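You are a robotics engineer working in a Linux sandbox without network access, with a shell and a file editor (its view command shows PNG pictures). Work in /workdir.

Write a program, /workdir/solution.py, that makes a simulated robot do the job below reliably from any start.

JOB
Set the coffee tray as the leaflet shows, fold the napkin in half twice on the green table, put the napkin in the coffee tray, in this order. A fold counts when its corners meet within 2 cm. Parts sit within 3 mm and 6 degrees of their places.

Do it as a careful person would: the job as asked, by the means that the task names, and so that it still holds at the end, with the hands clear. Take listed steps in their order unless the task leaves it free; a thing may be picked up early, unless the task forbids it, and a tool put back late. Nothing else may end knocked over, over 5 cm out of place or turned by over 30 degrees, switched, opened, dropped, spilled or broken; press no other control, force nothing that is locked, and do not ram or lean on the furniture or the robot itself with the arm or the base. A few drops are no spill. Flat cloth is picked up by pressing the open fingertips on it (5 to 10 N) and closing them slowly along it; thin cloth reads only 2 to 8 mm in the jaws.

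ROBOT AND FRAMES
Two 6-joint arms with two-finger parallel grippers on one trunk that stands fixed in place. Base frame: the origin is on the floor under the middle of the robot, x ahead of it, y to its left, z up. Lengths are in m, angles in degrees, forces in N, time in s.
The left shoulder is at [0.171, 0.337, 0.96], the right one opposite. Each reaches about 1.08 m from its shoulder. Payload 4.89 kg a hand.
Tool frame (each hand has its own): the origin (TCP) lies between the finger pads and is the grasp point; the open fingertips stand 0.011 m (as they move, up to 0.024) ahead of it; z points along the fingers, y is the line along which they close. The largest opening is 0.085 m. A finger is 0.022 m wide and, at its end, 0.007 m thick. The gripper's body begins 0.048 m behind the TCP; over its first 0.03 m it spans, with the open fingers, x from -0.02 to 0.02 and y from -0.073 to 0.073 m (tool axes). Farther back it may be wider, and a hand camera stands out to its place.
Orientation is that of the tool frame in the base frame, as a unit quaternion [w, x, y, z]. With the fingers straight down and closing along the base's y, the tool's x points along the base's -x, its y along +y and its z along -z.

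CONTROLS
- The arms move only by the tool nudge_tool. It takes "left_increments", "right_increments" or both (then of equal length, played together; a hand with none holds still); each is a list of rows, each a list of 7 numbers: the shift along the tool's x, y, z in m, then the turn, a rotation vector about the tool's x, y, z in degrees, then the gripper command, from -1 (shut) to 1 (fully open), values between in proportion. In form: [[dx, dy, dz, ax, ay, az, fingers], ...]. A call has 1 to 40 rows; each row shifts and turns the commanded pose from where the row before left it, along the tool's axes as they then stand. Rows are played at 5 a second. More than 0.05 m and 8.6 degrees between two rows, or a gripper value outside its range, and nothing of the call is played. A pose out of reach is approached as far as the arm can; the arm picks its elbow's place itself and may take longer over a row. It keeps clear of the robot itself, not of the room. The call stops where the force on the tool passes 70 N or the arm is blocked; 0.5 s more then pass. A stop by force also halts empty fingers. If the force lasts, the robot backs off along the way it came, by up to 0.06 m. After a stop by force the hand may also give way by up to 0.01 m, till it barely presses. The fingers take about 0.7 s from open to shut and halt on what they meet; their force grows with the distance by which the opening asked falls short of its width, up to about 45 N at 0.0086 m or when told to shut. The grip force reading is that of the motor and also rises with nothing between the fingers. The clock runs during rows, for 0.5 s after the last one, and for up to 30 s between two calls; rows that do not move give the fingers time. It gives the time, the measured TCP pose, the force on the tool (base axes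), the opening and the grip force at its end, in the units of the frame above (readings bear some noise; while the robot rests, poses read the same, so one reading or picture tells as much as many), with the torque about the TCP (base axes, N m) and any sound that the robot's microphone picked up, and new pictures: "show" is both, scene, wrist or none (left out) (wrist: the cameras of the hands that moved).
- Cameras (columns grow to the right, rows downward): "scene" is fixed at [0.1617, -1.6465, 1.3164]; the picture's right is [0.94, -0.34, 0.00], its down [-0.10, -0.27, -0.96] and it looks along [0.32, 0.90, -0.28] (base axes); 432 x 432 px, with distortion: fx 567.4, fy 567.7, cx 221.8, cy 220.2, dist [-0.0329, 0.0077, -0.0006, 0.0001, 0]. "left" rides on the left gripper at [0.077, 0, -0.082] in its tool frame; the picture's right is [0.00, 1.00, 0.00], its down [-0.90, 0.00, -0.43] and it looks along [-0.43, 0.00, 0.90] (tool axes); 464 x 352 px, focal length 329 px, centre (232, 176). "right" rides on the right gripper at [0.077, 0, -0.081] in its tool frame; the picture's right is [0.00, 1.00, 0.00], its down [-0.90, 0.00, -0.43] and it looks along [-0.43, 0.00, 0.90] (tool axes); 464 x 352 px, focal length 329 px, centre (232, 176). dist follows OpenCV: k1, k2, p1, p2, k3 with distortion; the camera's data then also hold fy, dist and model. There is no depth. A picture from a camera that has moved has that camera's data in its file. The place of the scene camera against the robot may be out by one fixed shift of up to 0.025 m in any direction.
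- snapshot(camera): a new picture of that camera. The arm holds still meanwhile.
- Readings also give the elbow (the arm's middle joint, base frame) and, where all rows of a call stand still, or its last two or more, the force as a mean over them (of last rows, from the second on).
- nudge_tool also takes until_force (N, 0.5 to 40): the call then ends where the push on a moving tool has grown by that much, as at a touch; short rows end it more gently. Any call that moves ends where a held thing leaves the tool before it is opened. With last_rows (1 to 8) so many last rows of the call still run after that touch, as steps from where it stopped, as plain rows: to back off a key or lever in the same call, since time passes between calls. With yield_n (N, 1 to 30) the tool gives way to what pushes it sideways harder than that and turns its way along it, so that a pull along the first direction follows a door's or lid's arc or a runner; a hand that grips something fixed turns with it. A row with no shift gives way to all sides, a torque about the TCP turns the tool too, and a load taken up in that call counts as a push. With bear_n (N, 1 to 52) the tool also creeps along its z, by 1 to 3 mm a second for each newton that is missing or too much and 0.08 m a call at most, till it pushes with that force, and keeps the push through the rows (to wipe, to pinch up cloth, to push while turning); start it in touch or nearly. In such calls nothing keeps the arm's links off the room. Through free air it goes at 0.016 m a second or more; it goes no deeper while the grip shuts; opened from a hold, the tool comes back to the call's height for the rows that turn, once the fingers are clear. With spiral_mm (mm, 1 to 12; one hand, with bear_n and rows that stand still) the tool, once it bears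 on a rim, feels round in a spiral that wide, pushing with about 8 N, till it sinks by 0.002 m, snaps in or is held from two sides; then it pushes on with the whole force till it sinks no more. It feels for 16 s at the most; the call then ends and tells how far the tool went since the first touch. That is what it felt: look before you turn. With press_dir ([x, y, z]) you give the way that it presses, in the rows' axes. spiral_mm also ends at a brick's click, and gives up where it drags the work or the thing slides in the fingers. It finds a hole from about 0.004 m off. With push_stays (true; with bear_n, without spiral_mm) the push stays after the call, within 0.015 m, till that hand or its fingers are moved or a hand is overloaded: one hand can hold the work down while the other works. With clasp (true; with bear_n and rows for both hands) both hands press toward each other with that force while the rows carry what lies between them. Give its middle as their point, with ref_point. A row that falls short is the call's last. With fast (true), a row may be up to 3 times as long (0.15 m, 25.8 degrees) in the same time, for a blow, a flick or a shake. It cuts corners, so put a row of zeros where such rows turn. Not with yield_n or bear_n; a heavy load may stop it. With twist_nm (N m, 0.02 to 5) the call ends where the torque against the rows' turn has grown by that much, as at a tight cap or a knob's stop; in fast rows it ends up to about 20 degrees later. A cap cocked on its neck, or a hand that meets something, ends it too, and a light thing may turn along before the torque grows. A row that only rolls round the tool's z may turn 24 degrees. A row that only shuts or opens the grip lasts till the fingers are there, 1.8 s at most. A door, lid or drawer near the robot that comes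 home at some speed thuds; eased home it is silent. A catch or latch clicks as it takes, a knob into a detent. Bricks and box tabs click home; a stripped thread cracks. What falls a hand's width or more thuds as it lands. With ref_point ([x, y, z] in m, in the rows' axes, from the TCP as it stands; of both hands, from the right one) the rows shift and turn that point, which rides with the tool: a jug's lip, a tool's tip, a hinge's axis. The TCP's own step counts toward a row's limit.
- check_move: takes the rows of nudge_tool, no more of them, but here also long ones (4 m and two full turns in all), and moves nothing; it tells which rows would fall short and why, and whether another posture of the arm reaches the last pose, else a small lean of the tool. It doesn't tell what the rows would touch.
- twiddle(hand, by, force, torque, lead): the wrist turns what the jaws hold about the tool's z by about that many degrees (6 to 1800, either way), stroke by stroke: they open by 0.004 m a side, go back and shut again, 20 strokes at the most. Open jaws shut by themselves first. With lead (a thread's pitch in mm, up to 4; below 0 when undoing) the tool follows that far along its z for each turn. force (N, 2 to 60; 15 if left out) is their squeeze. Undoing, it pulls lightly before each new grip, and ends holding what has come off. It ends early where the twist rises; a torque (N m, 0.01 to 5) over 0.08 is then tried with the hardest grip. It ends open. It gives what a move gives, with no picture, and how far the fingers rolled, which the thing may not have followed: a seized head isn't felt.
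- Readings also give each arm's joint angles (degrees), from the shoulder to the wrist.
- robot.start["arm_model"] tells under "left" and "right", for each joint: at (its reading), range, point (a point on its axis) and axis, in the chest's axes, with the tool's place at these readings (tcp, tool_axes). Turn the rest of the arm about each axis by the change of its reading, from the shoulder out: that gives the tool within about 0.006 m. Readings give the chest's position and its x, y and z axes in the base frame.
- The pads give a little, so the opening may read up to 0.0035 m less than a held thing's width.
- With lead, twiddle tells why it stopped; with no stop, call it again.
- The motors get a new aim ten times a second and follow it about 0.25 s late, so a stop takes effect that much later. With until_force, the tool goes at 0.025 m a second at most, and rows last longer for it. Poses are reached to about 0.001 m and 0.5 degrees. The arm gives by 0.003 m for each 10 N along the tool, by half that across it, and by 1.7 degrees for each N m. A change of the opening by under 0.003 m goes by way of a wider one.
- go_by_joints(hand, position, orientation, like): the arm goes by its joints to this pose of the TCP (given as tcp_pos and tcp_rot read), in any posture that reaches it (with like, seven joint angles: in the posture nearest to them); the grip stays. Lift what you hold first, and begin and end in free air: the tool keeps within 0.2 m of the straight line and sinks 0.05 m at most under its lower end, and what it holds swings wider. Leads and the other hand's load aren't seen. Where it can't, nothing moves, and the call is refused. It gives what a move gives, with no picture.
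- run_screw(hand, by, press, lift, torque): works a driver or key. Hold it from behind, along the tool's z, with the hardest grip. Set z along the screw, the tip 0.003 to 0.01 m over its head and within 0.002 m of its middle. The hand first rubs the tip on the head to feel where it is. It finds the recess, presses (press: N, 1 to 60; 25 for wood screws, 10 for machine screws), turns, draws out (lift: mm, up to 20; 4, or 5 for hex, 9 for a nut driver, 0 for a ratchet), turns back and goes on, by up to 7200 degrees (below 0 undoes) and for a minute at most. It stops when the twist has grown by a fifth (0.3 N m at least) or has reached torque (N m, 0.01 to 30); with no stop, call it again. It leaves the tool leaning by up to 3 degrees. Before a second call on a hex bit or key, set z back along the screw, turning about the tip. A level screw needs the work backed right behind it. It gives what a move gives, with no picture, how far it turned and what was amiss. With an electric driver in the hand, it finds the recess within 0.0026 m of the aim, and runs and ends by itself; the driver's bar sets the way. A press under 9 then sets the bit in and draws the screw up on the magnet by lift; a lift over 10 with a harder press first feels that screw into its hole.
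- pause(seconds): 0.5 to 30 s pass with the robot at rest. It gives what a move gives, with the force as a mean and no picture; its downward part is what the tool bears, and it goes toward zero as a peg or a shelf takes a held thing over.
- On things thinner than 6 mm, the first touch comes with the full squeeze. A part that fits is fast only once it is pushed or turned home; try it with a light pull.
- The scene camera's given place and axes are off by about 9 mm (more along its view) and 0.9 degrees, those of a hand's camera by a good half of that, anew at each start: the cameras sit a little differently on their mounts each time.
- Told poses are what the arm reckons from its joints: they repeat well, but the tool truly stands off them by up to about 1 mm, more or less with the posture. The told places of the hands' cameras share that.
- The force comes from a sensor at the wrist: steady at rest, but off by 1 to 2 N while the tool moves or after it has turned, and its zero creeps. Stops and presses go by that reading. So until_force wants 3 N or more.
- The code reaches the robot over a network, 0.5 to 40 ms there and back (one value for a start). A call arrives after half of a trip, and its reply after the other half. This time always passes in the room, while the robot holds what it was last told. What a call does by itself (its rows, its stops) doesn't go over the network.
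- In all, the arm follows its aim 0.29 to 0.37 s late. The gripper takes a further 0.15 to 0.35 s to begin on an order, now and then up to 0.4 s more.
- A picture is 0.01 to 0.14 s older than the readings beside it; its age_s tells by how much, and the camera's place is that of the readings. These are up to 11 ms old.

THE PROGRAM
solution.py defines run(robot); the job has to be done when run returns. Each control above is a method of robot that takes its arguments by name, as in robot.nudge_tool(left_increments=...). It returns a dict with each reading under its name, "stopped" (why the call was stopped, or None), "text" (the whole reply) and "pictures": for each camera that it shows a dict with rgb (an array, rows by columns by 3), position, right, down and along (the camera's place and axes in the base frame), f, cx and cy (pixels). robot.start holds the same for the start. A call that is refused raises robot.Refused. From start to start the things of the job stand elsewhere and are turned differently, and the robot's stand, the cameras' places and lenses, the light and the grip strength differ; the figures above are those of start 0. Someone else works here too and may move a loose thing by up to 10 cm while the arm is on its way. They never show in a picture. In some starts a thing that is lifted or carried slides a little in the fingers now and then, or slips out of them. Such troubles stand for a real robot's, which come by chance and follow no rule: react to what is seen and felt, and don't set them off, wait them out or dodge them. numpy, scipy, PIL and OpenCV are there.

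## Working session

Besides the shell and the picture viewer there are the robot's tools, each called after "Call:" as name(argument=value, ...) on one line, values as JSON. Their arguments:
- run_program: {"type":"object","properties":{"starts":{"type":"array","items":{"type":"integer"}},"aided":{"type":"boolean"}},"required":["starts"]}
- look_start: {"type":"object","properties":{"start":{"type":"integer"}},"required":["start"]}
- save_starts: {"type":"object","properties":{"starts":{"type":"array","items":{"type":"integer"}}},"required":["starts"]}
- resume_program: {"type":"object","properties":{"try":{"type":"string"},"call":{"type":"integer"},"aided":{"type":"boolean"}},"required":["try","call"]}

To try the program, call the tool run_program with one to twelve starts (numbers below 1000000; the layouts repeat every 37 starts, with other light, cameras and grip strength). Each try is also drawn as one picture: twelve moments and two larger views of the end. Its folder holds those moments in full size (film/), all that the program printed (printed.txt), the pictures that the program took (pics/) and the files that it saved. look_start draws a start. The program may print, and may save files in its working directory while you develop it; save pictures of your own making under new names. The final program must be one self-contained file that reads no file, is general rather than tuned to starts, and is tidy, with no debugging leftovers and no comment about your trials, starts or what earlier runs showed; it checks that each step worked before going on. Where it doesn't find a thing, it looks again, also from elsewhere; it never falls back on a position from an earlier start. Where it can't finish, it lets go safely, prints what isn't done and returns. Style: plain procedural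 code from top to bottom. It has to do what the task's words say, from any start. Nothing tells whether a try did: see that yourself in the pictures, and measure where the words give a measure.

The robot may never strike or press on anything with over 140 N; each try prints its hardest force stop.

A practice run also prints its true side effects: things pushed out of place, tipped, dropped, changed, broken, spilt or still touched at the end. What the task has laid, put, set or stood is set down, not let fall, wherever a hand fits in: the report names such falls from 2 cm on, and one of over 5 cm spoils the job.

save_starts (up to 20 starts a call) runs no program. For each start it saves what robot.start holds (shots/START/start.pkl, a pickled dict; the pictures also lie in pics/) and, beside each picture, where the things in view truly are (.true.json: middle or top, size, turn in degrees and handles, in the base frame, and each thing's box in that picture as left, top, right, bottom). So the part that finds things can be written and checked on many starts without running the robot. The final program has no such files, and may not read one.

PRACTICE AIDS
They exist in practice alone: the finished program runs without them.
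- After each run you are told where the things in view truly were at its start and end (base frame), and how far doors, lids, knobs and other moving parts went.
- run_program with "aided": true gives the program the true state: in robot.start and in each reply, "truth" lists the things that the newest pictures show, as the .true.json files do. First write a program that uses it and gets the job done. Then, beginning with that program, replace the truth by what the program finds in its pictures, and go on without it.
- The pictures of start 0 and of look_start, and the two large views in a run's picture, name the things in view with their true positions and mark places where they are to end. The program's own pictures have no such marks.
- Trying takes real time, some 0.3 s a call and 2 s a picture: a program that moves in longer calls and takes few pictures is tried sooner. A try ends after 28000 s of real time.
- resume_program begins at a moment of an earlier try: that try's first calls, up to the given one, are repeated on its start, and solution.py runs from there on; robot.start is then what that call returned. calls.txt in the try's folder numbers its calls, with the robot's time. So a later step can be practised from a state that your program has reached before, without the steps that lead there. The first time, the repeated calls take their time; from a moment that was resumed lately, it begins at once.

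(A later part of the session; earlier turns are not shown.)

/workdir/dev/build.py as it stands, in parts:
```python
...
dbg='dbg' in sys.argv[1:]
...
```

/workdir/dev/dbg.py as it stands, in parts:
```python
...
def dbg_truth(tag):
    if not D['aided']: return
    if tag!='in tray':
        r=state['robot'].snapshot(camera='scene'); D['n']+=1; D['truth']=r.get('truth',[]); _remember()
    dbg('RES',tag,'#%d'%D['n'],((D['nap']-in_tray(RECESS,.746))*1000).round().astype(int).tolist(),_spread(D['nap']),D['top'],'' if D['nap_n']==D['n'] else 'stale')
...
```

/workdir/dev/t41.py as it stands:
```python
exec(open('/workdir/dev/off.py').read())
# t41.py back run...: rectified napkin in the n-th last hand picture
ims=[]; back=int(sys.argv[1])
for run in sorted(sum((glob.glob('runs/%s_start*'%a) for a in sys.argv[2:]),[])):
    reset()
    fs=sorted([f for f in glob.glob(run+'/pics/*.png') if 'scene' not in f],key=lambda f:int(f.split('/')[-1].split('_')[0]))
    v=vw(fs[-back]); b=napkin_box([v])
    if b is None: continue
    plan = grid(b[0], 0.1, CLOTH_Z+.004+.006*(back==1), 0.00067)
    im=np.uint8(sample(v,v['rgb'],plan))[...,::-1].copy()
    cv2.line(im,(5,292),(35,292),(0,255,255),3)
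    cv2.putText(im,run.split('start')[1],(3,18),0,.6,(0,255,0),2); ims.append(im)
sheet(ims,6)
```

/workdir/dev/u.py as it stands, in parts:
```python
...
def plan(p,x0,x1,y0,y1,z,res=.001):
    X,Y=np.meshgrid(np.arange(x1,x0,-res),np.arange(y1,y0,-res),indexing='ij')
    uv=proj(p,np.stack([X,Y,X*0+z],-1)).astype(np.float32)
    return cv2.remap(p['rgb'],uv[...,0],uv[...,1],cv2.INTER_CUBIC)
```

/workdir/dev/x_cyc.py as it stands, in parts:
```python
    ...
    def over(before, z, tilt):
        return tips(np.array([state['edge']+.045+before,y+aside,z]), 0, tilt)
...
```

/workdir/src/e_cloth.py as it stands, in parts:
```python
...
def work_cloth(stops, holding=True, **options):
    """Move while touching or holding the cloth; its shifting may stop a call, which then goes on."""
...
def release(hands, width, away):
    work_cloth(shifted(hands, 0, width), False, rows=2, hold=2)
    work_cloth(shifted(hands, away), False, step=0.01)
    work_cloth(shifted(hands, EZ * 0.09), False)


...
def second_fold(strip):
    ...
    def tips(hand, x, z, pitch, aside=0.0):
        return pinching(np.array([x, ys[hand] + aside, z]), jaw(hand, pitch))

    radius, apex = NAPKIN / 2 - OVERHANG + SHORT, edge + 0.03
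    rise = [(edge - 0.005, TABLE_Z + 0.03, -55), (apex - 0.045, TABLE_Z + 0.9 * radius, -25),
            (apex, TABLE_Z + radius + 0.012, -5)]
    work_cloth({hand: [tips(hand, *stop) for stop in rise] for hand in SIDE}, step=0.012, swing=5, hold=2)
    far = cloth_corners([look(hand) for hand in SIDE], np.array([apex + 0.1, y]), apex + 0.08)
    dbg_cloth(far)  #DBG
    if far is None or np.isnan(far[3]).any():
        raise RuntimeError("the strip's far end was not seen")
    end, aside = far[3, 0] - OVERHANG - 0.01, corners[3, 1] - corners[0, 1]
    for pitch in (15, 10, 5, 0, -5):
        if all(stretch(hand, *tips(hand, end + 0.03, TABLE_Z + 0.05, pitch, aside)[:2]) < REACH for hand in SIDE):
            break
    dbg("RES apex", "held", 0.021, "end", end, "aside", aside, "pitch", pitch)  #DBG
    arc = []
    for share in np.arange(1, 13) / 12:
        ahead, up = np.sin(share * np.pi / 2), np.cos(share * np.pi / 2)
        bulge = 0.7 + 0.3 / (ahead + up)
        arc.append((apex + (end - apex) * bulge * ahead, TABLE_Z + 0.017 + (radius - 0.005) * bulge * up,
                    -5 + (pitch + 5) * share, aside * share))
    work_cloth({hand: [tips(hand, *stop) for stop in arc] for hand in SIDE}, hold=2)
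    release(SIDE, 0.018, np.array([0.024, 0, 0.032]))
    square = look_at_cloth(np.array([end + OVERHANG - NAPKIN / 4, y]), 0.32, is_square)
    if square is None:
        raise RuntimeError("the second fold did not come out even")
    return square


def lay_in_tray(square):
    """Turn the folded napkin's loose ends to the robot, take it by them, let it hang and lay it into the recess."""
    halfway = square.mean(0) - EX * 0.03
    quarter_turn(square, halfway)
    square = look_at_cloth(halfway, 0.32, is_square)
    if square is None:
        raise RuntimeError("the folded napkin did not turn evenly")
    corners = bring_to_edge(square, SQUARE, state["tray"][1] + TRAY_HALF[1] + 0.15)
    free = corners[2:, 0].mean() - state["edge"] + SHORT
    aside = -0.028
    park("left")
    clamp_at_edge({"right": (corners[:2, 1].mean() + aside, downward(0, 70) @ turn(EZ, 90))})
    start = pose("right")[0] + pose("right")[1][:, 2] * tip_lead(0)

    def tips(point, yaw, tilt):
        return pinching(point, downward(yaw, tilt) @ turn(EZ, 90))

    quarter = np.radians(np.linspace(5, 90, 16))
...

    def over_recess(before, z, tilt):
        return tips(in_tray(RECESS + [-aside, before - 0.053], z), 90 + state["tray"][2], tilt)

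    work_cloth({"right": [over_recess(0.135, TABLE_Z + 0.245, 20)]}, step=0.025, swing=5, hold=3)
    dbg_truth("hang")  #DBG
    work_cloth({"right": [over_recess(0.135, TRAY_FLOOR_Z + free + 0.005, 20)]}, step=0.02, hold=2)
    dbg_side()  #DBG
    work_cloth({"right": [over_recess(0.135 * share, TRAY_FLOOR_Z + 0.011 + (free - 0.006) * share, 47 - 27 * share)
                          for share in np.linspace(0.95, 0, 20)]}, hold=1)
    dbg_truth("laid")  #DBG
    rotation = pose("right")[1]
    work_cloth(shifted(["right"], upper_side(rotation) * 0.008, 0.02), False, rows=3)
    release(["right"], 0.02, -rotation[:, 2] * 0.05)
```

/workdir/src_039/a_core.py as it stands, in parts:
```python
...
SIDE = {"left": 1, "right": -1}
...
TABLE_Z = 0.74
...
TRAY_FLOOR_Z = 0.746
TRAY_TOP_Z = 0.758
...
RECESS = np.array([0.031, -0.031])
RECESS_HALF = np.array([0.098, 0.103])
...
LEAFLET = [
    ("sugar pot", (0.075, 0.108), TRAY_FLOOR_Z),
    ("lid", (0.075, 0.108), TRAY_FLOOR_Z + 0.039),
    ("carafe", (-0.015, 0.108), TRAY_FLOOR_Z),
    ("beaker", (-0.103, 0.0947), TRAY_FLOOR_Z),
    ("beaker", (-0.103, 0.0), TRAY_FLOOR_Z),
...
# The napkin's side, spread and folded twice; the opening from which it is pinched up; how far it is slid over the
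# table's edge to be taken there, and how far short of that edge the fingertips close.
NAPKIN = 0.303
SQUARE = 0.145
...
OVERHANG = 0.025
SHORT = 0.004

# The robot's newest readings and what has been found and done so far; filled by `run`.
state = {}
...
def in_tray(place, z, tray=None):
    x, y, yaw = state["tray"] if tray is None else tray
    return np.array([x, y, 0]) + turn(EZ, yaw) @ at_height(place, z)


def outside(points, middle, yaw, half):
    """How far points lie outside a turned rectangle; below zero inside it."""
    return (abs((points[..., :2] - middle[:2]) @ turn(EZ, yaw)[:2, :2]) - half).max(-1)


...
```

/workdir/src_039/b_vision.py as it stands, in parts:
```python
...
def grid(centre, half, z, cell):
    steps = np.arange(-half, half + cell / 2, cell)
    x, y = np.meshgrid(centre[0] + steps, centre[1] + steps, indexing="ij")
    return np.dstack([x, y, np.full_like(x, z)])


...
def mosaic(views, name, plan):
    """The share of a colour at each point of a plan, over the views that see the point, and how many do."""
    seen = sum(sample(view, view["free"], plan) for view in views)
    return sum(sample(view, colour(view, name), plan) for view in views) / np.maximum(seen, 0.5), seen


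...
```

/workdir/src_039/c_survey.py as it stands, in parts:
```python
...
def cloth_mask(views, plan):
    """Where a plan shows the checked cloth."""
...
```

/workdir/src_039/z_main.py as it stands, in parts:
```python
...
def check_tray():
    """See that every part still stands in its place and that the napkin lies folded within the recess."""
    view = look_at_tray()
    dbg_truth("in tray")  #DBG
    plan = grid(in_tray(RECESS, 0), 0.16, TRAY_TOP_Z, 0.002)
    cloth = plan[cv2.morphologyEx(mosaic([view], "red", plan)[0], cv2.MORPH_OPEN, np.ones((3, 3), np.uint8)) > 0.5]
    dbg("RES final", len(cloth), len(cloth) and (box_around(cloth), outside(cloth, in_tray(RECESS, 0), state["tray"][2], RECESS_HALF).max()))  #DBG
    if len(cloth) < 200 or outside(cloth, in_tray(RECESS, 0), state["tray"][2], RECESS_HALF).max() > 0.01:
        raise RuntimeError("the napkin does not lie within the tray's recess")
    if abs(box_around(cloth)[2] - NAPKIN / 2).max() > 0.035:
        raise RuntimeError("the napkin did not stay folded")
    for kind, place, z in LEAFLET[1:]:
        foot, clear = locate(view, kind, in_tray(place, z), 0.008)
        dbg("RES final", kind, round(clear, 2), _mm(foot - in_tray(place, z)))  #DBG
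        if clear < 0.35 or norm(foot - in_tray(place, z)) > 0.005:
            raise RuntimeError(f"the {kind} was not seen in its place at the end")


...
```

View /workdir/dev/m.png

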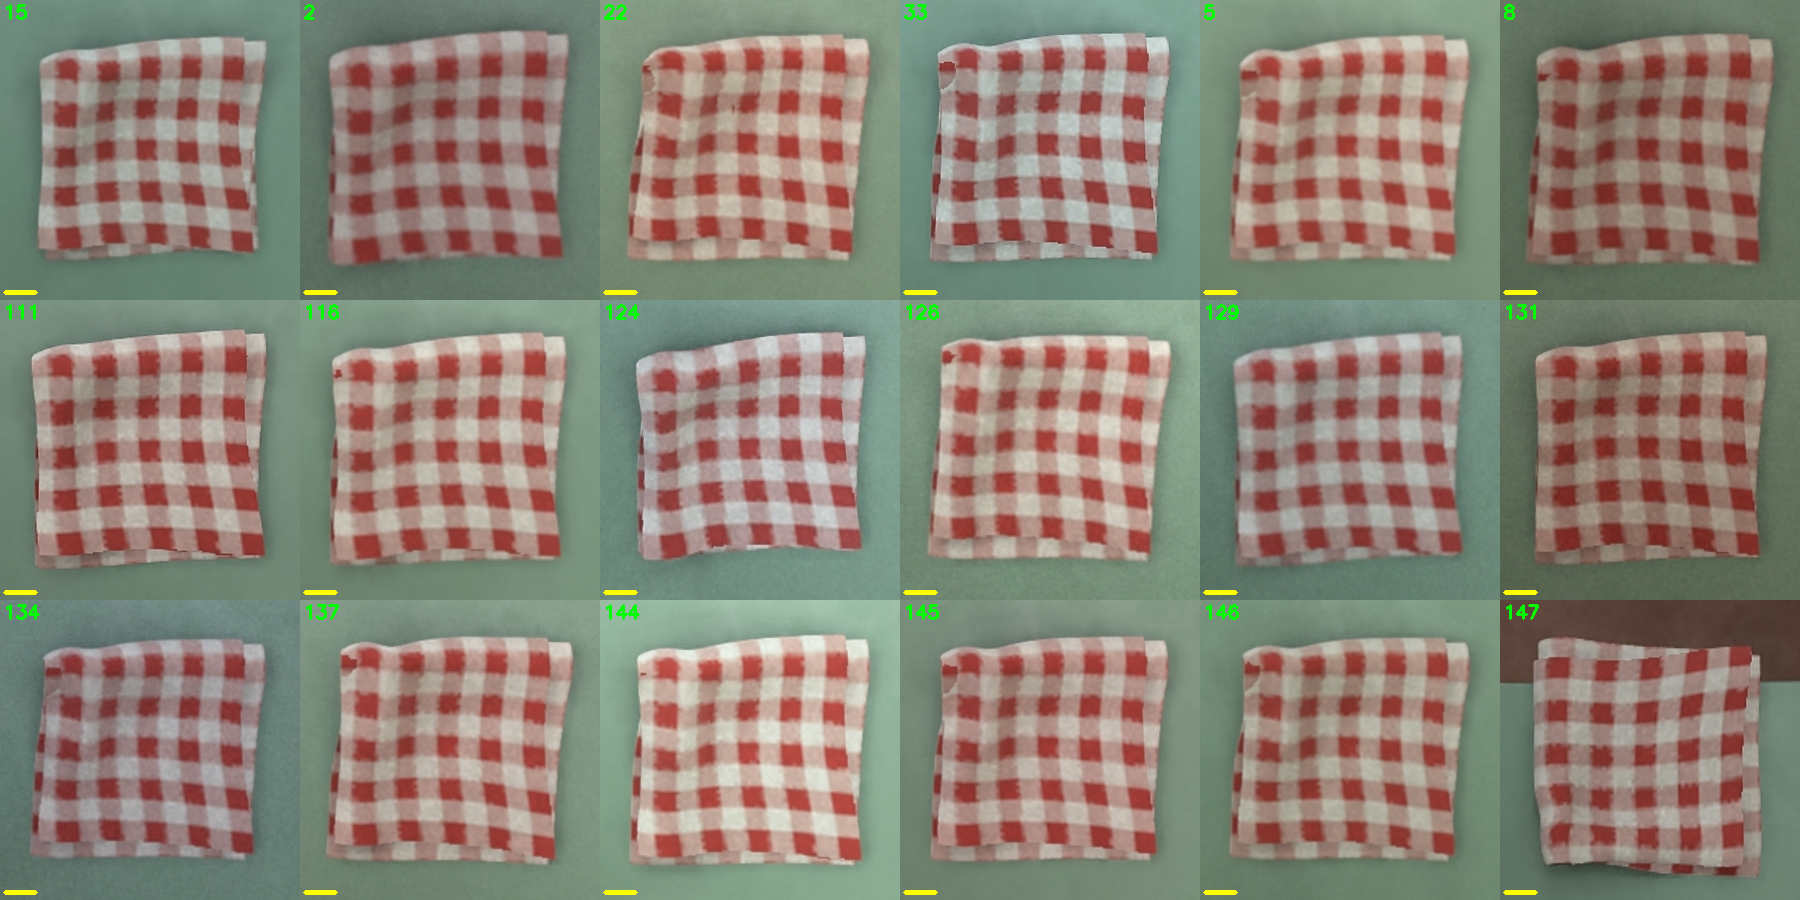

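```bash
cd /workdir && python - <<'E'
p='src/e_cloth.py'; s=open(p).read()
old=s[s.index('    arc = []\n'):s.index('    release(SIDE, 0.018')]
new='''    spans = {"left": end - apex, "right": end - apex + SPRING_BACK}
    arc = {hand: [] for hand in SIDE}
    for hand, share in product(SIDE, np.arange(1, 13) / 12):
        ahead, up = np.sin(share * np.pi / 2), np.cos(share * np.pi / 2)
        bulge = 0.7 + 0.3 / (ahead + up)
        x, z = apex + spans[hand] * bulge * ahead, TABLE_Z + 0.017 + (radius - 0.005) * bulge * up
        arc[hand].append(tips(hand, x, z, -5 + (pitch + 5) * share, aside * share))
    work_cloth(arc, hold=2)
'''
s=s.replace(old,new)
s=s.replace('- OVERHANG - 0.01, corners[3, 1]','- OVERHANG - 0.009, corners[3, 1]')
s=s.replace('aside = -0.028','aside = -0.015')
old=s[s.index('    def over_recess'):s.index('    dbg_truth("laid")')]
new='''    def over_recess(before, up, tilt):
        return tips(in_tray(RECESS + [-aside, before - 0.053], TRAY_FLOOR_Z + up), 90 + state["tray"][2], tilt)

    work_cloth({"right": [over_recess(0.135, 0.24, 20)]}, step=0.025, swing=5, hold=3)
    dbg_truth("hang")  #DBG
    work_cloth({"right": [over_recess(0.135, free + 0.005, 20)]}, step=0.02, hold=2)
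    # The cloth is drawn taut and a little past its place, so that its corners land pointing outward.
    sweep = [(0.085, free - 0.012, 35), (0.03, 0.085, 55), (-0.004, 0.052, 60), (-0.008, 0.035, 55), (0, 0.011, 47)]
    work_cloth({"right": [over_recess(*stop) for stop in sweep]}, step=0.009, hold=1)
'''
s=s.replace(old,new)
open(p,'w').write(s)
p='src/a_core.py'; s=open(p).read()
s=s.replace('''# table's edge to be taken there, and how far short of that edge the fingertips close.
''','''# table's edge to be taken there, and how far short of that edge the fingertips close; how far the creased side
# springs back when it is folded over.
''').replace("SHORT = 0.004\n","SHORT = 0.004\nSPRING_BACK = 0.007\n")
open(p,'w').write(s)
p='src/z_main.py'; s=open(p).read()
old=s[s.index('    plan = grid(in_tray(RECESS'):s.index('    for kind, place, z in LEAFLET[1:]')]
new='''    plan = grid(in_tray(RECESS, 0), 0.16, TRAY_TOP_Z, 0.002)
    checks = plan[cv2.morphologyEx(mosaic([view], "red", plan)[0], cv2.MORPH_OPEN, np.ones((3, 3), np.uint8)) > 0.5]
    if len(checks) < 200 or outside(checks, in_tray(RECESS, 0), state["tray"][2], RECESS_HALF).max() > 0.01:
        raise RuntimeError("the napkin does not lie within the tray's recess")
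    dbg("RES final", np.sqrt(cloth_mask([view], plan).sum()) * 0.002)  #DBG
    if abs(np.sqrt(cloth_mask([view], plan).sum()) * 0.002 - NAPKIN / 2) > 0.015:
        raise RuntimeError("the napkin did not stay folded")
'''
s=s.replace(old,new)
open(p,'w').write(s)
E
python dev/build.py dbg dev/x_cloth.py
```

```text
1585 lines
```

Call:
run_program(starts=[2,22,33,4,7,13,17,20,28,31,34,35], aided=true)

```text
start 2: the program ran to its end; ended at 230 s after 107 calls; force stops 0; side effects: none; picture: runs/049_start2/film.png
truly, at the start (base frame, m): coffee beaker middle [0.773, 0.38, 0.768], turned 50.0 degrees; coffee beaker middle [0.731, 0.297, 0.768], turned 147.0 degrees; coffee beaker middle [0.885, 0.443, 0.768], turned -74.0 degrees; sugar pot middle [0.983, 0.382, 0.763], turned -176.0 degrees; sugar pot lid middle [0.85, 0.247, 0.755], turned 75.0 degrees; milk carafe middle [0.776, 0.462, 0.783], turned -116.0 degrees; napkin middle [0.806, 0.041, 0.74], its own corners [[0.644, 0.192, 0.741], [0.655, -0.11, 0.741], [0.958, -0.105, 0.741], [0.947, 0.198, 0.741]], 100% lying open; green table top [0.985, 0.03, 0.74], turned -90.0 degrees; coffee tray top [0.841, -0.311, 0.746], turned -90.0 degrees; coffee tray middle [0.81, -0.28, 0.749], turned -90.0 degrees
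truly, at the end (base frame, m): coffee beaker middle [0.773, 0.38, 0.768], turned 50.0 degrees; coffee beaker middle [0.731, 0.297, 0.768], turned 147.0 degrees; coffee beaker middle [0.885, 0.443, 0.768], turned -74.0 degrees; sugar pot middle [0.983, 0.382, 0.763], turned -176.0 degrees; sugar pot lid middle [0.85, 0.247, 0.755], turned 75.0 degrees; milk carafe middle [0.776, 0.462, 0.783], turned -116.0 degrees; napkin middle [0.847, -0.323, 0.749], its own corners [[0.923, -0.391, 0.749], [0.914, -0.394, 0.747], [0.916, -0.395, 0.748], [0.918, -0.395, 0.749]], 29% lying open; green table top [0.985, 0.03, 0.74], turned -90.0 degrees; coffee tray top [0.841, -0.311, 0.746], turned -90.0 degrees; coffee tray middle [0.81, -0.28, 0.749], turned -90.0 degrees

start 22: the program ran to its end; ended at 231 s after 107 calls; force stops 0; side effects: none; picture: runs/049_start22/film.png
truly, at the start (base frame, m): coffee beaker middle [0.818, 0.241, 0.768], turned -110.0 degrees; coffee beaker middle [0.974, 0.391, 0.768], turned 144.0 degrees; coffee beaker middle [0.782, 0.48, 0.768], turned 55.0 degrees; sugar pot middle [0.676, 0.307, 0.763], turned 29.0 degrees; sugar pot lid middle [0.899, 0.313, 0.755], turned -98.0 degrees; milk carafe middle [0.772, 0.316, 0.783], turned -103.0 degrees; napkin middle [0.84, -0.005, 0.74], its own corners [[0.695, 0.163, 0.741], [0.673, -0.139, 0.741], [0.976, -0.166, 0.741], [0.997, 0.135, 0.741]], 100% lying open; green table top [0.935, -0.02, 0.74], turned -90.0 degrees; coffee tray top [0.791, -0.361, 0.746], turned -90.0 degrees; coffee tray middle [0.76, -0.33, 0.749], turned -90.0 degrees
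truly, at the end (base frame, m): coffee beaker middle [0.818, 0.241, 0.768], turned -110.0 degrees; coffee beaker middle [0.974, 0.391, 0.768], turned 144.0 degrees; coffee beaker middle [0.782, 0.48, 0.768], turned 55.0 degrees; sugar pot middle [0.676, 0.307, 0.763], turned 29.0 degrees; sugar pot lid middle [0.899, 0.313, 0.755], turned -98.0 degrees; milk carafe middle [0.772, 0.316, 0.783], turned -103.0 degrees; napkin middle [0.797, -0.368, 0.75], its own corners [[0.871, -0.432, 0.749], [0.867, -0.439, 0.747], [0.868, -0.44, 0.748], [0.87, -0.433, 0.748]], 28% lying open; green table top [0.935, -0.02, 0.74], turned -90.0 degrees; coffee tray top [0.791, -0.361, 0.746], turned -90.0 degrees; coffee tray middle [0.76, -0.33, 0.749], turned -90.0 degrees

start 33: the program ran to its end; ended at 222 s after 107 calls; force stops 0; side effects: none; picture: runs/049_start33/film.png
truly, at the start (base frame, m): coffee beaker middle [0.676, 0.286, 0.768], turned 74.0 degrees; coffee beaker middle [0.874, 0.332, 0.768], turned -41.0 degrees; coffee beaker middle [0.764, 0.352, 0.768], turned 71.0 degrees; sugar pot middle [0.699, 0.202, 0.763], turned -147.0 degrees; sugar pot lid middle [0.795, 0.464, 0.755], turned -139.0 degrees; milk carafe middle [0.844, 0.214, 0.783], turned 21.0 degrees; napkin middle [0.779, -0.012, 0.74], its own corners [[0.609, 0.131, 0.741], [0.636, -0.17, 0.741], [0.939, -0.149, 0.741], [0.912, 0.152, 0.741]], 100% lying open; green table top [0.935, -0.02, 0.74], turned -90.0 degrees; coffee tray top [0.791, -0.361, 0.746], turned -90.0 degrees; coffee tray middle [0.76, -0.33, 0.749], turned -90.0 degrees
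truly, at the end (base frame, m): coffee beaker middle [0.676, 0.286, 0.768], turned 74.0 degrees; coffee beaker middle [0.874, 0.332, 0.768], turned -41.0 degrees; coffee beaker middle [0.764, 0.352, 0.768], turned 71.0 degrees; sugar pot middle [0.699, 0.202, 0.763], turned -147.0 degrees; milk carafe middle [0.844, 0.214, 0.783], turned 21.0 degrees; napkin middle [0.799, -0.369, 0.749], its own corners [[0.875, -0.433, 0.749], [0.871, -0.438, 0.747], [0.871, -0.439, 0.748], [0.871, -0.435, 0.749]], 28% lying open; green table top [0.935, -0.02, 0.74], turned -90.0 degrees; coffee tray top [0.791, -0.361, 0.746], turned -90.0 degrees; coffee tray middle [0.76, -0.33, 0.749], turned -90.0 degrees

start 4: the program ran to its end; ended at 236 s after 109 calls; force stops 0; side effects: none; picture: runs/049_start4/film.png
truly, at the start (base frame, m): coffee beaker middle [0.879, 0.397, 0.768], turned 55.0 degrees; coffee beaker middle [0.665, 0.362, 0.768], turned -83.0 degrees; coffee beaker middle [0.697, 0.251, 0.768], turned -93.0 degrees; sugar pot middle [0.786, 0.253, 0.763], turned 154.0 degrees; sugar pot lid middle [0.724, 0.571, 0.755], turned 120.0 degrees; milk carafe middle [0.725, 0.436, 0.783], turned -12.0 degrees; napkin middle [0.768, 0.038, 0.74], its own corners [[0.599, 0.182, 0.741], [0.624, -0.12, 0.741], [0.927, -0.1, 0.741], [0.902, 0.201, 0.741]], 100% lying open; coffee tray top [0.791, -0.311, 0.746], turned -90.0 degrees; coffee tray middle [0.76, -0.28, 0.749], turned -90.0 degrees
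truly, at the end (base frame, m): coffee beaker middle [0.879, 0.397, 0.768], turned 55.0 degrees; coffee beaker middle [0.665, 0.362, 0.768], turned -83.0 degrees; coffee beaker middle [0.697, 0.251, 0.768], turned -93.0 degrees; sugar pot middle [0.861, 0.287, 0.763], turned 149.0 degrees; sugar pot lid middle [0.724, 0.571, 0.755], turned 120.0 degrees; milk carafe middle [0.725, 0.436, 0.783], turned -12.0 degrees; napkin middle [0.794, -0.315, 0.751], its own corners [[0.866, -0.387, 0.749], [0.864, -0.376, 0.747], [0.866, -0.382, 0.747], [0.866, -0.386, 0.748]], 27% lying open; green table top [0.935, 0.03, 0.74], turned -90.0 degrees; coffee tray top [0.791, -0.311, 0.746], turned -90.0 degrees; coffee tray middle [0.76, -0.28, 0.749], turned -90.0 degrees

start 7: the program ran to its end; ended at 249 s after 110 calls; force stops 0; side effects: none; picture: runs/049_start7/film.png
truly, at the start (base frame, m): coffee beaker middle [0.703, 0.231, 0.768], turned 29.0 degrees; coffee beaker middle [1.019, 0.412, 0.768], turned -39.0 degrees; coffee beaker middle [0.695, 0.351, 0.768], turned 103.0 degrees; sugar pot middle [0.831, 0.214, 0.763], turned -68.0 degrees; sugar pot lid middle [0.888, 0.351, 0.755], turned -104.0 degrees; milk carafe middle [0.804, 0.468, 0.783], turned 114.0 degrees; napkin middle [0.837, -0.018, 0.74], its own corners [[0.677, 0.135, 0.741], [0.684, -0.167, 0.741], [0.988, -0.165, 0.741], [0.98, 0.137, 0.741]], 100% lying open; green table top [0.985, -0.02, 0.74], turned -90.0 degrees; coffee tray top [0.841, -0.361, 0.746], turned -90.0 degrees; coffee tray middle [0.81, -0.33, 0.749], turned -90.0 degrees
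truly, at the end (base frame, m): coffee beaker middle [0.703, 0.231, 0.768], turned 29.0 degrees; coffee beaker middle [0.695, 0.351, 0.768], turned 103.0 degrees; sugar pot middle [0.831, 0.214, 0.763], turned -68.0 degrees; napkin middle [0.849, -0.366, 0.749], its own corners [[0.926, -0.432, 0.748], [0.916, -0.437, 0.747], [0.918, -0.439, 0.748], [0.924, -0.433, 0.748]], 29% lying open; green table top [0.985, -0.02, 0.74], turned -90.0 degrees; coffee tray top [0.841, -0.361, 0.746], turned -90.0 degrees; coffee tray middle [0.81, -0.33, 0.749], turned -90.0 degrees

start 13: the program ran to its end; ended at 242 s after 118 calls; force stops 0; side effects: none; picture: runs/049_start13/film.png
truly, at the start (base frame, m): coffee beaker middle [0.805, 0.554, 0.768], turned 17.0 degrees; coffee beaker middle [0.903, 0.3, 0.768], turned 43.0 degrees; coffee beaker middle [0.845, 0.413, 0.768], turned -146.0 degrees; sugar pot middle [0.923, 0.576, 0.763], turned -163.0 degrees; sugar pot lid middle [0.763, 0.245, 0.755], turned 52.0 degrees; milk carafe middle [0.99, 0.397, 0.783], turned -138.0 degrees; napkin middle [0.919, 0.057, 0.74], its own corners [[0.767, 0.219, 0.741], [0.758, -0.083, 0.741], [1.061, -0.098, 0.741], [1.071, 0.204, 0.741]], 100% lying open; green table top [1.035, 0.03, 0.74], turned -90.0 degrees; coffee tray top [0.891, -0.311, 0.746], turned -90.0 degrees; coffee tray middle [0.86, -0.28, 0.749], turned -90.0 degrees
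truly, at the end (base frame, m): coffee beaker middle [0.805, 0.554, 0.768], turned 17.0 degrees; coffee beaker middle [0.903, 0.3, 0.768], turned 43.0 degrees; coffee beaker middle [0.845, 0.413, 0.768], turned -146.0 degrees; sugar pot middle [0.923, 0.576, 0.763], turned -163.0 degrees; sugar pot lid middle [0.763, 0.245, 0.755], turned 52.0 degrees; milk carafe middle [0.99, 0.397, 0.783], turned -138.0 degrees; napkin middle [0.9, -0.318, 0.749], its own corners [[0.977, -0.384, 0.748], [0.968, -0.386, 0.747], [0.969, -0.388, 0.748], [0.973, -0.387, 0.748]], 28% lying open; green table top [1.035, 0.03, 0.74], turned -90.0 degrees; coffee tray top [0.891, -0.311, 0.746], turned -90.0 degrees; coffee tray middle [0.86, -0.28, 0.749], turned -90.0 degrees

start 17: the program ran to its end; ended at 247 s after 109 calls; force stops 0; side effects: none; picture: runs/049_start17/film.png
truly, at the start (base frame, m): coffee beaker middle [0.673, 0.361, 0.768], turned 173.0 degrees; coffee beaker middle [0.914, 0.311, 0.768], turned -24.0 degrees; coffee beaker middle [0.779, 0.413, 0.768], turned 6.0 degrees; sugar pot middle [0.791, 0.557, 0.763], turned -179.0 degrees; sugar pot lid middle [0.697, 0.588, 0.755], turned -37.0 degrees; milk carafe middle [0.781, 0.331, 0.783], turned 75.0 degrees; napkin middle [0.787, 0.087, 0.74], its own corners [[0.627, 0.241, 0.741], [0.633, -0.061, 0.741], [0.937, -0.061, 0.741], [0.931, 0.241, 0.741]], 100% lying open; green table top [0.935, 0.08, 0.74], turned -90.0 degrees; coffee tray top [0.791, -0.261, 0.746], turned -90.0 degrees; coffee tray middle [0.76, -0.23, 0.749], turned -90.0 degrees
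truly, at the end (base frame, m): coffee beaker middle [0.673, 0.361, 0.768], turned 173.0 degrees; coffee beaker middle [0.914, 0.311, 0.768], turned -24.0 degrees; coffee beaker middle [0.779, 0.413, 0.768], turned 6.0 degrees; sugar pot middle [0.791, 0.557, 0.763], turned -179.0 degrees; sugar pot lid middle [0.697, 0.588, 0.755], turned -37.0 degrees; milk carafe middle [0.781, 0.331, 0.783], turned 75.0 degrees; napkin middle [0.792, -0.274, 0.749], its own corners [[0.873, -0.335, 0.748], [0.864, -0.341, 0.747], [0.864, -0.341, 0.748], [0.867, -0.339, 0.748]], 28% lying open; green table top [0.935, 0.08, 0.74], turned -90.0 degrees; coffee tray top [0.791, -0.261, 0.746], turned -90.0 degrees; coffee tray middle [0.76, -0.23, 0.749], turned -90.0 degrees

start 20: the program ran to its end; ended at 234 s after 110 calls; force stops 0; side effects: none; picture: runs/049_start20/film.png
truly, at the start (base frame, m): coffee beaker middle [0.864, 0.248, 0.768], turned 139.0 degrees; coffee beaker middle [0.665, 0.444, 0.768], turned -169.0 degrees; coffee beaker middle [0.75, 0.464, 0.768], turned 158.0 degrees; sugar pot middle [0.669, 0.292, 0.763], turned 75.0 degrees; sugar pot lid middle [0.781, 0.244, 0.755], turned 24.0 degrees; milk carafe middle [0.852, 0.388, 0.783], turned -55.0 degrees; napkin middle [0.789, 0.029, 0.74], its own corners [[0.627, 0.18, 0.741], [0.638, -0.122, 0.741], [0.941, -0.117, 0.741], [0.93, 0.186, 0.741]], 100% lying open; green table top [0.935, 0.03, 0.74], turned -90.0 degrees; coffee tray top [0.791, -0.311, 0.746], turned -90.0 degrees; coffee tray middle [0.76, -0.28, 0.749], turned -90.0 degrees
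truly, at the end (base frame, m): coffee beaker middle [0.864, 0.248, 0.768], turned 139.0 degrees; coffee beaker middle [0.665, 0.444, 0.768], turned -169.0 degrees; coffee beaker middle [0.75, 0.464, 0.768], turned 158.0 degrees; sugar pot middle [0.669, 0.292, 0.763], turned 75.0 degrees; sugar pot lid middle [0.781, 0.244, 0.755], turned 24.0 degrees; milk carafe middle [0.852, 0.388, 0.783], turned -55.0 degrees; napkin middle [0.796, -0.313, 0.75], its own corners [[0.873, -0.377, 0.749], [0.865, -0.384, 0.747], [0.867, -0.387, 0.748], [0.871, -0.377, 0.748]], 28% lying open; green table top [0.935, 0.03, 0.74], turned -90.0 degrees; coffee tray top [0.791, -0.311, 0.746], turned -90.0 degrees; coffee tray middle [0.76, -0.28, 0.749], turned -90.0 degrees

start 28: the program ran to its end; ended at 227 s after 108 calls; force stops 0; side effects: none; picture: runs/049_start28/film.png
truly, at the start (base frame, m): coffee beaker middle [0.758, 0.214, 0.768], turned -87.0 degrees; coffee beaker middle [0.652, 0.226, 0.768], turned -94.0 degrees; coffee beaker middle [0.627, 0.3, 0.768], turned -172.0 degrees; sugar pot middle [0.85, 0.217, 0.763], turned 109.0 degrees; sugar pot lid middle [0.909, 0.333, 0.755], turned 116.0 degrees; milk carafe middle [0.944, 0.426, 0.783], turned 4.0 degrees; napkin middle [0.802, -0.007, 0.74], its own corners [[0.644, 0.149, 0.741], [0.646, -0.153, 0.741], [0.95, -0.157, 0.741], [0.948, 0.146, 0.741]], 100% lying open; green table top [0.935, -0.02, 0.74], turned -90.0 degrees; coffee tray top [0.791, -0.361, 0.746], turned -90.0 degrees; coffee tray middle [0.76, -0.33, 0.749], turned -90.0 degrees
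truly, at the end (base frame, m): coffee beaker middle [0.758, 0.214, 0.768], turned -87.0 degrees; coffee beaker middle [0.652, 0.226, 0.768], turned -94.0 degrees; coffee beaker middle [0.627, 0.3, 0.768], turned -172.0 degrees; sugar pot middle [0.85, 0.217, 0.763], turned 109.0 degrees; sugar pot lid middle [0.909, 0.333, 0.755], turned 116.0 degrees; milk carafe middle [0.944, 0.426, 0.783], turned 4.0 degrees; napkin middle [0.792, -0.372, 0.75], its own corners [[0.87, -0.435, 0.748], [0.862, -0.441, 0.747], [0.863, -0.443, 0.748], [0.865, -0.438, 0.748]], 27% lying open; green table top [0.935, -0.02, 0.74], turned -90.0 degrees; coffee tray top [0.791, -0.361, 0.746], turned -90.0 degrees; coffee tray middle [0.76, -0.33, 0.749], turned -90.0 degrees

start 31: the program ran to its end; ended at 230 s after 109 calls; force stops 0; side effects: none; picture: runs/049_start31/film.png
truly, at the start (base frame, m): coffee beaker middle [0.654, 0.297, 0.768], turned 64.0 degrees; coffee beaker middle [0.775, 0.363, 0.768], turned -113.0 degrees; coffee beaker middle [0.759, 0.449, 0.768], turned -30.0 degrees; sugar pot middle [0.634, 0.404, 0.763], turned 0.0 degrees; sugar pot lid middle [0.864, 0.541, 0.755], turned 73.0 degrees; milk carafe middle [0.896, 0.32, 0.783], turned 66.0 degrees; napkin middle [0.819, 0.101, 0.74], its own corners [[0.669, 0.264, 0.741], [0.656, -0.038, 0.741], [0.96, -0.056, 0.741], [0.972, 0.246, 0.741]], 100% lying open; green table top [0.935, 0.08, 0.74], turned -90.0 degrees; coffee tray top [0.791, -0.261, 0.746], turned -90.0 degrees; coffee tray middle [0.76, -0.23, 0.749], turned -90.0 degrees
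truly, at the end (base frame, m): coffee beaker middle [0.654, 0.297, 0.768], turned 64.0 degrees; coffee beaker middle [0.775, 0.363, 0.768], turned -113.0 degrees; coffee beaker middle [0.759, 0.449, 0.768], turned -30.0 degrees; sugar pot middle [0.634, 0.404, 0.763], turned 0.0 degrees; sugar pot lid middle [0.864, 0.541, 0.755], turned 73.0 degrees; milk carafe middle [0.896, 0.32, 0.783], turned 66.0 degrees; napkin middle [0.794, -0.271, 0.749], its own corners [[0.871, -0.336, 0.749], [0.863, -0.344, 0.747], [0.864, -0.346, 0.748], [0.863, -0.338, 0.749]], 29% lying open; green table top [0.935, 0.08, 0.74], turned -90.0 degrees; coffee tray top [0.791, -0.261, 0.746], turned -90.0 degrees; coffee tray middle [0.76, -0.23, 0.749], turned -90.0 degrees

start 34: the program ran to its end; ended at 227 s after 109 calls; force stops 0; side effects: none; picture: runs/049_start34/film.png
truly, at the start (base frame, m): coffee beaker middle [0.733, 0.208, 0.768], turned -65.0 degrees; coffee beaker middle [0.744, 0.309, 0.768], turned 134.0 degrees; coffee beaker middle [0.735, 0.441, 0.768], turned -57.0 degrees; sugar pot middle [0.984, 0.287, 0.763], turned -20.0 degrees; sugar pot lid middle [0.944, 0.416, 0.755], turned -73.0 degrees; milk carafe middle [0.609, 0.35, 0.783], turned 8.0 degrees; napkin middle [0.805, -0.016, 0.74], its own corners [[0.639, 0.131, 0.741], [0.658, -0.171, 0.741], [0.962, -0.157, 0.741], [0.942, 0.145, 0.741]], 100% lying open; green table top [0.935, -0.02, 0.74], turned -90.0 degrees; coffee tray top [0.791, -0.361, 0.746], turned -90.0 degrees; coffee tray middle [0.76, -0.33, 0.749], turned -90.0 degrees
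truly, at the end (base frame, m): coffee beaker middle [0.733, 0.208, 0.768], turned -65.0 degrees; coffee beaker middle [0.744, 0.309, 0.768], turned 134.0 degrees; coffee beaker middle [0.735, 0.441, 0.768], turned -57.0 degrees; sugar pot middle [0.984, 0.287, 0.763], turned -20.0 degrees; sugar pot lid middle [0.944, 0.416, 0.755], turned -73.0 degrees; milk carafe middle [0.609, 0.35, 0.783], turned 8.0 degrees; napkin middle [0.797, -0.367, 0.749], its own corners [[0.874, -0.43, 0.749], [0.868, -0.435, 0.747], [0.869, -0.437, 0.748], [0.871, -0.432, 0.748]], 28% lying open; green table top [0.935, -0.02, 0.74], turned -90.0 degrees; coffee tray top [0.791, -0.361, 0.746], turned -90.0 degrees; coffee tray middle [0.76, -0.33, 0.749], turned -90.0 degrees

start 35: the program ran to its end; ended at 226 s after 110 calls; force stops 0; side effects: none; picture: runs/049_start35/film.png
truly, at the start (base frame, m): coffee beaker middle [0.846, 0.482, 0.768], turned 68.0 degrees; coffee beaker middle [0.655, 0.262, 0.768], turned 122.0 degrees; coffee beaker middle [0.671, 0.372, 0.768], turned -148.0 degrees; sugar pot middle [0.79, 0.296, 0.763], turned 24.0 degrees; sugar pot lid middle [0.885, 0.241, 0.755], turned 13.0 degrees; milk carafe middle [0.659, 0.518, 0.783], turned 39.0 degrees; napkin middle [0.83, 0.024, 0.74], its own corners [[0.653, 0.158, 0.741], [0.696, -0.141, 0.741], [0.997, -0.105, 0.741], [0.955, 0.194, 0.741]], 100% lying open; green table top [0.935, -0.02, 0.74], turned -90.0 degrees; coffee tray top [0.791, -0.361, 0.746], turned -90.0 degrees; coffee tray middle [0.76, -0.33, 0.749], turned -90.0 degrees
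truly, at the end (base frame, m): coffee beaker middle [0.846, 0.482, 0.768], turned 68.0 degrees; coffee beaker middle [0.655, 0.262, 0.768], turned 122.0 degrees; coffee beaker middle [0.671, 0.372, 0.768], turned -148.0 degrees; sugar pot middle [0.79, 0.296, 0.763], turned 24.0 degrees; sugar pot lid middle [0.885, 0.241, 0.755], turned 13.0 degrees; milk carafe middle [0.659, 0.518, 0.783], turned 39.0 degrees; napkin middle [0.793, -0.371, 0.75], its own corners [[0.872, -0.433, 0.748], [0.863, -0.439, 0.747], [0.864, -0.441, 0.748], [0.866, -0.437, 0.748]], 27% lying open; coffee tray top [0.791, -0.361, 0.746], turned -90.0 degrees; coffee tray middle [0.76, -0.33, 0.749], turned -90.0 degrees
```

```bash
cd /workdir; grep -E "in tray|ERR|RES hang" runs/049*/log.txt | sed 's/.log.txt//' | cut -c10-; python dev/t41.py 4 049; cp dev/m.png dev/m2.png; python dev/t41.py 1 049; python -c "
import cv2,numpy as np; cv2.imwrite('dev/m.png',np.vstack([cv2.imread('dev/m2.png'),cv2.imread('dev/m.png')]))"
```

```text
start13:RES hang #109 [[77, 58, 251], [60, 48, 242], [60, 45, 245], [73, 53, 250]] 22 1.006 
start13:RES in tray #118 [[86, -76, 2], [77, -78, 1], [78, -80, 2], [82, -79, 2]] 9 0.766 
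start17:RES hang #100 [[73, 61, 247], [55, 47, 244], [60, 49, 247], [68, 56, 249]] 23 1.008 
start17:RES in tray #109 [[82, -72, 2], [73, -78, 1], [73, -78, 2], [76, -76, 2]] 11 0.768 
start2:RES hang #98 [[73, 59, 256], [57, 46, 246], [65, 52, 252], [71, 59, 258]] 23 1.007 
start2:RES in tray #107 [[82, -78, 3], [73, -81, 1], [75, -82, 2], [77, -82, 3]] 10 0.769 
start20:RES hang #101 [[75, 60, 241], [59, 49, 241], [60, 47, 245], [70, 57, 242]] 20 1.005 
start20:RES in tray #110 [[83, -68, 3], [75, -75, 1], [77, -78, 2], [81, -68, 2]] 12 0.772 
start22:RES hang #98 [[74, 62, 241], [61, 50, 241], [61, 47, 245], [71, 57, 245]] 20 1.007 
start22:RES in tray #107 [[79, -72, 3], [75, -79, 1], [76, -80, 2], [78, -73, 2]] 9 0.765 
start28:RES hang #99 [[76, 64, 247], [56, 47, 242], [66, 53, 249], [70, 59, 251]] 27 1.005 
start28:RES in tray #108 [[82, -73, 2], [74, -79, 1], [75, -81, 2], [77, -76, 2]] 11 0.767 
start31:RES hang #100 [[79, 75, 255], [54, 45, 244], [56, 46, 246], [71, 75, 256]] 41 1.006 
start31:RES in tray #109 [[80, -72, 3], [72, -80, 1], [73, -82, 2], [72, -74, 3]] 12 0.767 
start33:RES hang #98 [[81, 71, 250], [59, 47, 241], [74, 61, 251], [75, 63, 252]] 34 1.005 
start33:RES in tray #107 [[83, -73, 3], [79, -78, 1], [79, -79, 2], [79, -75, 3]] 7 0.767 
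start34:RES hang #100 [[75, 62, 242], [60, 49, 239], [61, 48, 244], [70, 56, 245]] 20 1.005 
start34:RES in tray #109 [[81, -70, 3], [75, -75, 1], [76, -77, 2], [78, -72, 2]] 9 0.766 
start35:RES hang #101 [[77, 60, 249], [59, 48, 243], [69, 56, 252], [73, 61, 252]] 22 1.008 
start35:RES in tray #110 [[82, -72, 2], [73, -78, 1], [74, -80, 2], [76, -76, 2]] 11 0.768 
start4:RES hang #100 [[75, 76, 262], [61, 51, 235], [61, 48, 239], [76, 75, 257]] 39 1.008 
start4:RES in tray #109 [[77, -78, 3], [75, -67, 1], [77, -73, 1], [77, -77, 2]] 11 0.778 
start7:RES hang #101 [[76, 58, 245], [59, 46, 241], [63, 48, 246], [74, 53, 246]] 21 1.004 
start7:RES in tray #110 [[84, -73, 2], [74, -78, 1], [76, -80, 2], [82, -74, 2]] 11 0.765 
```

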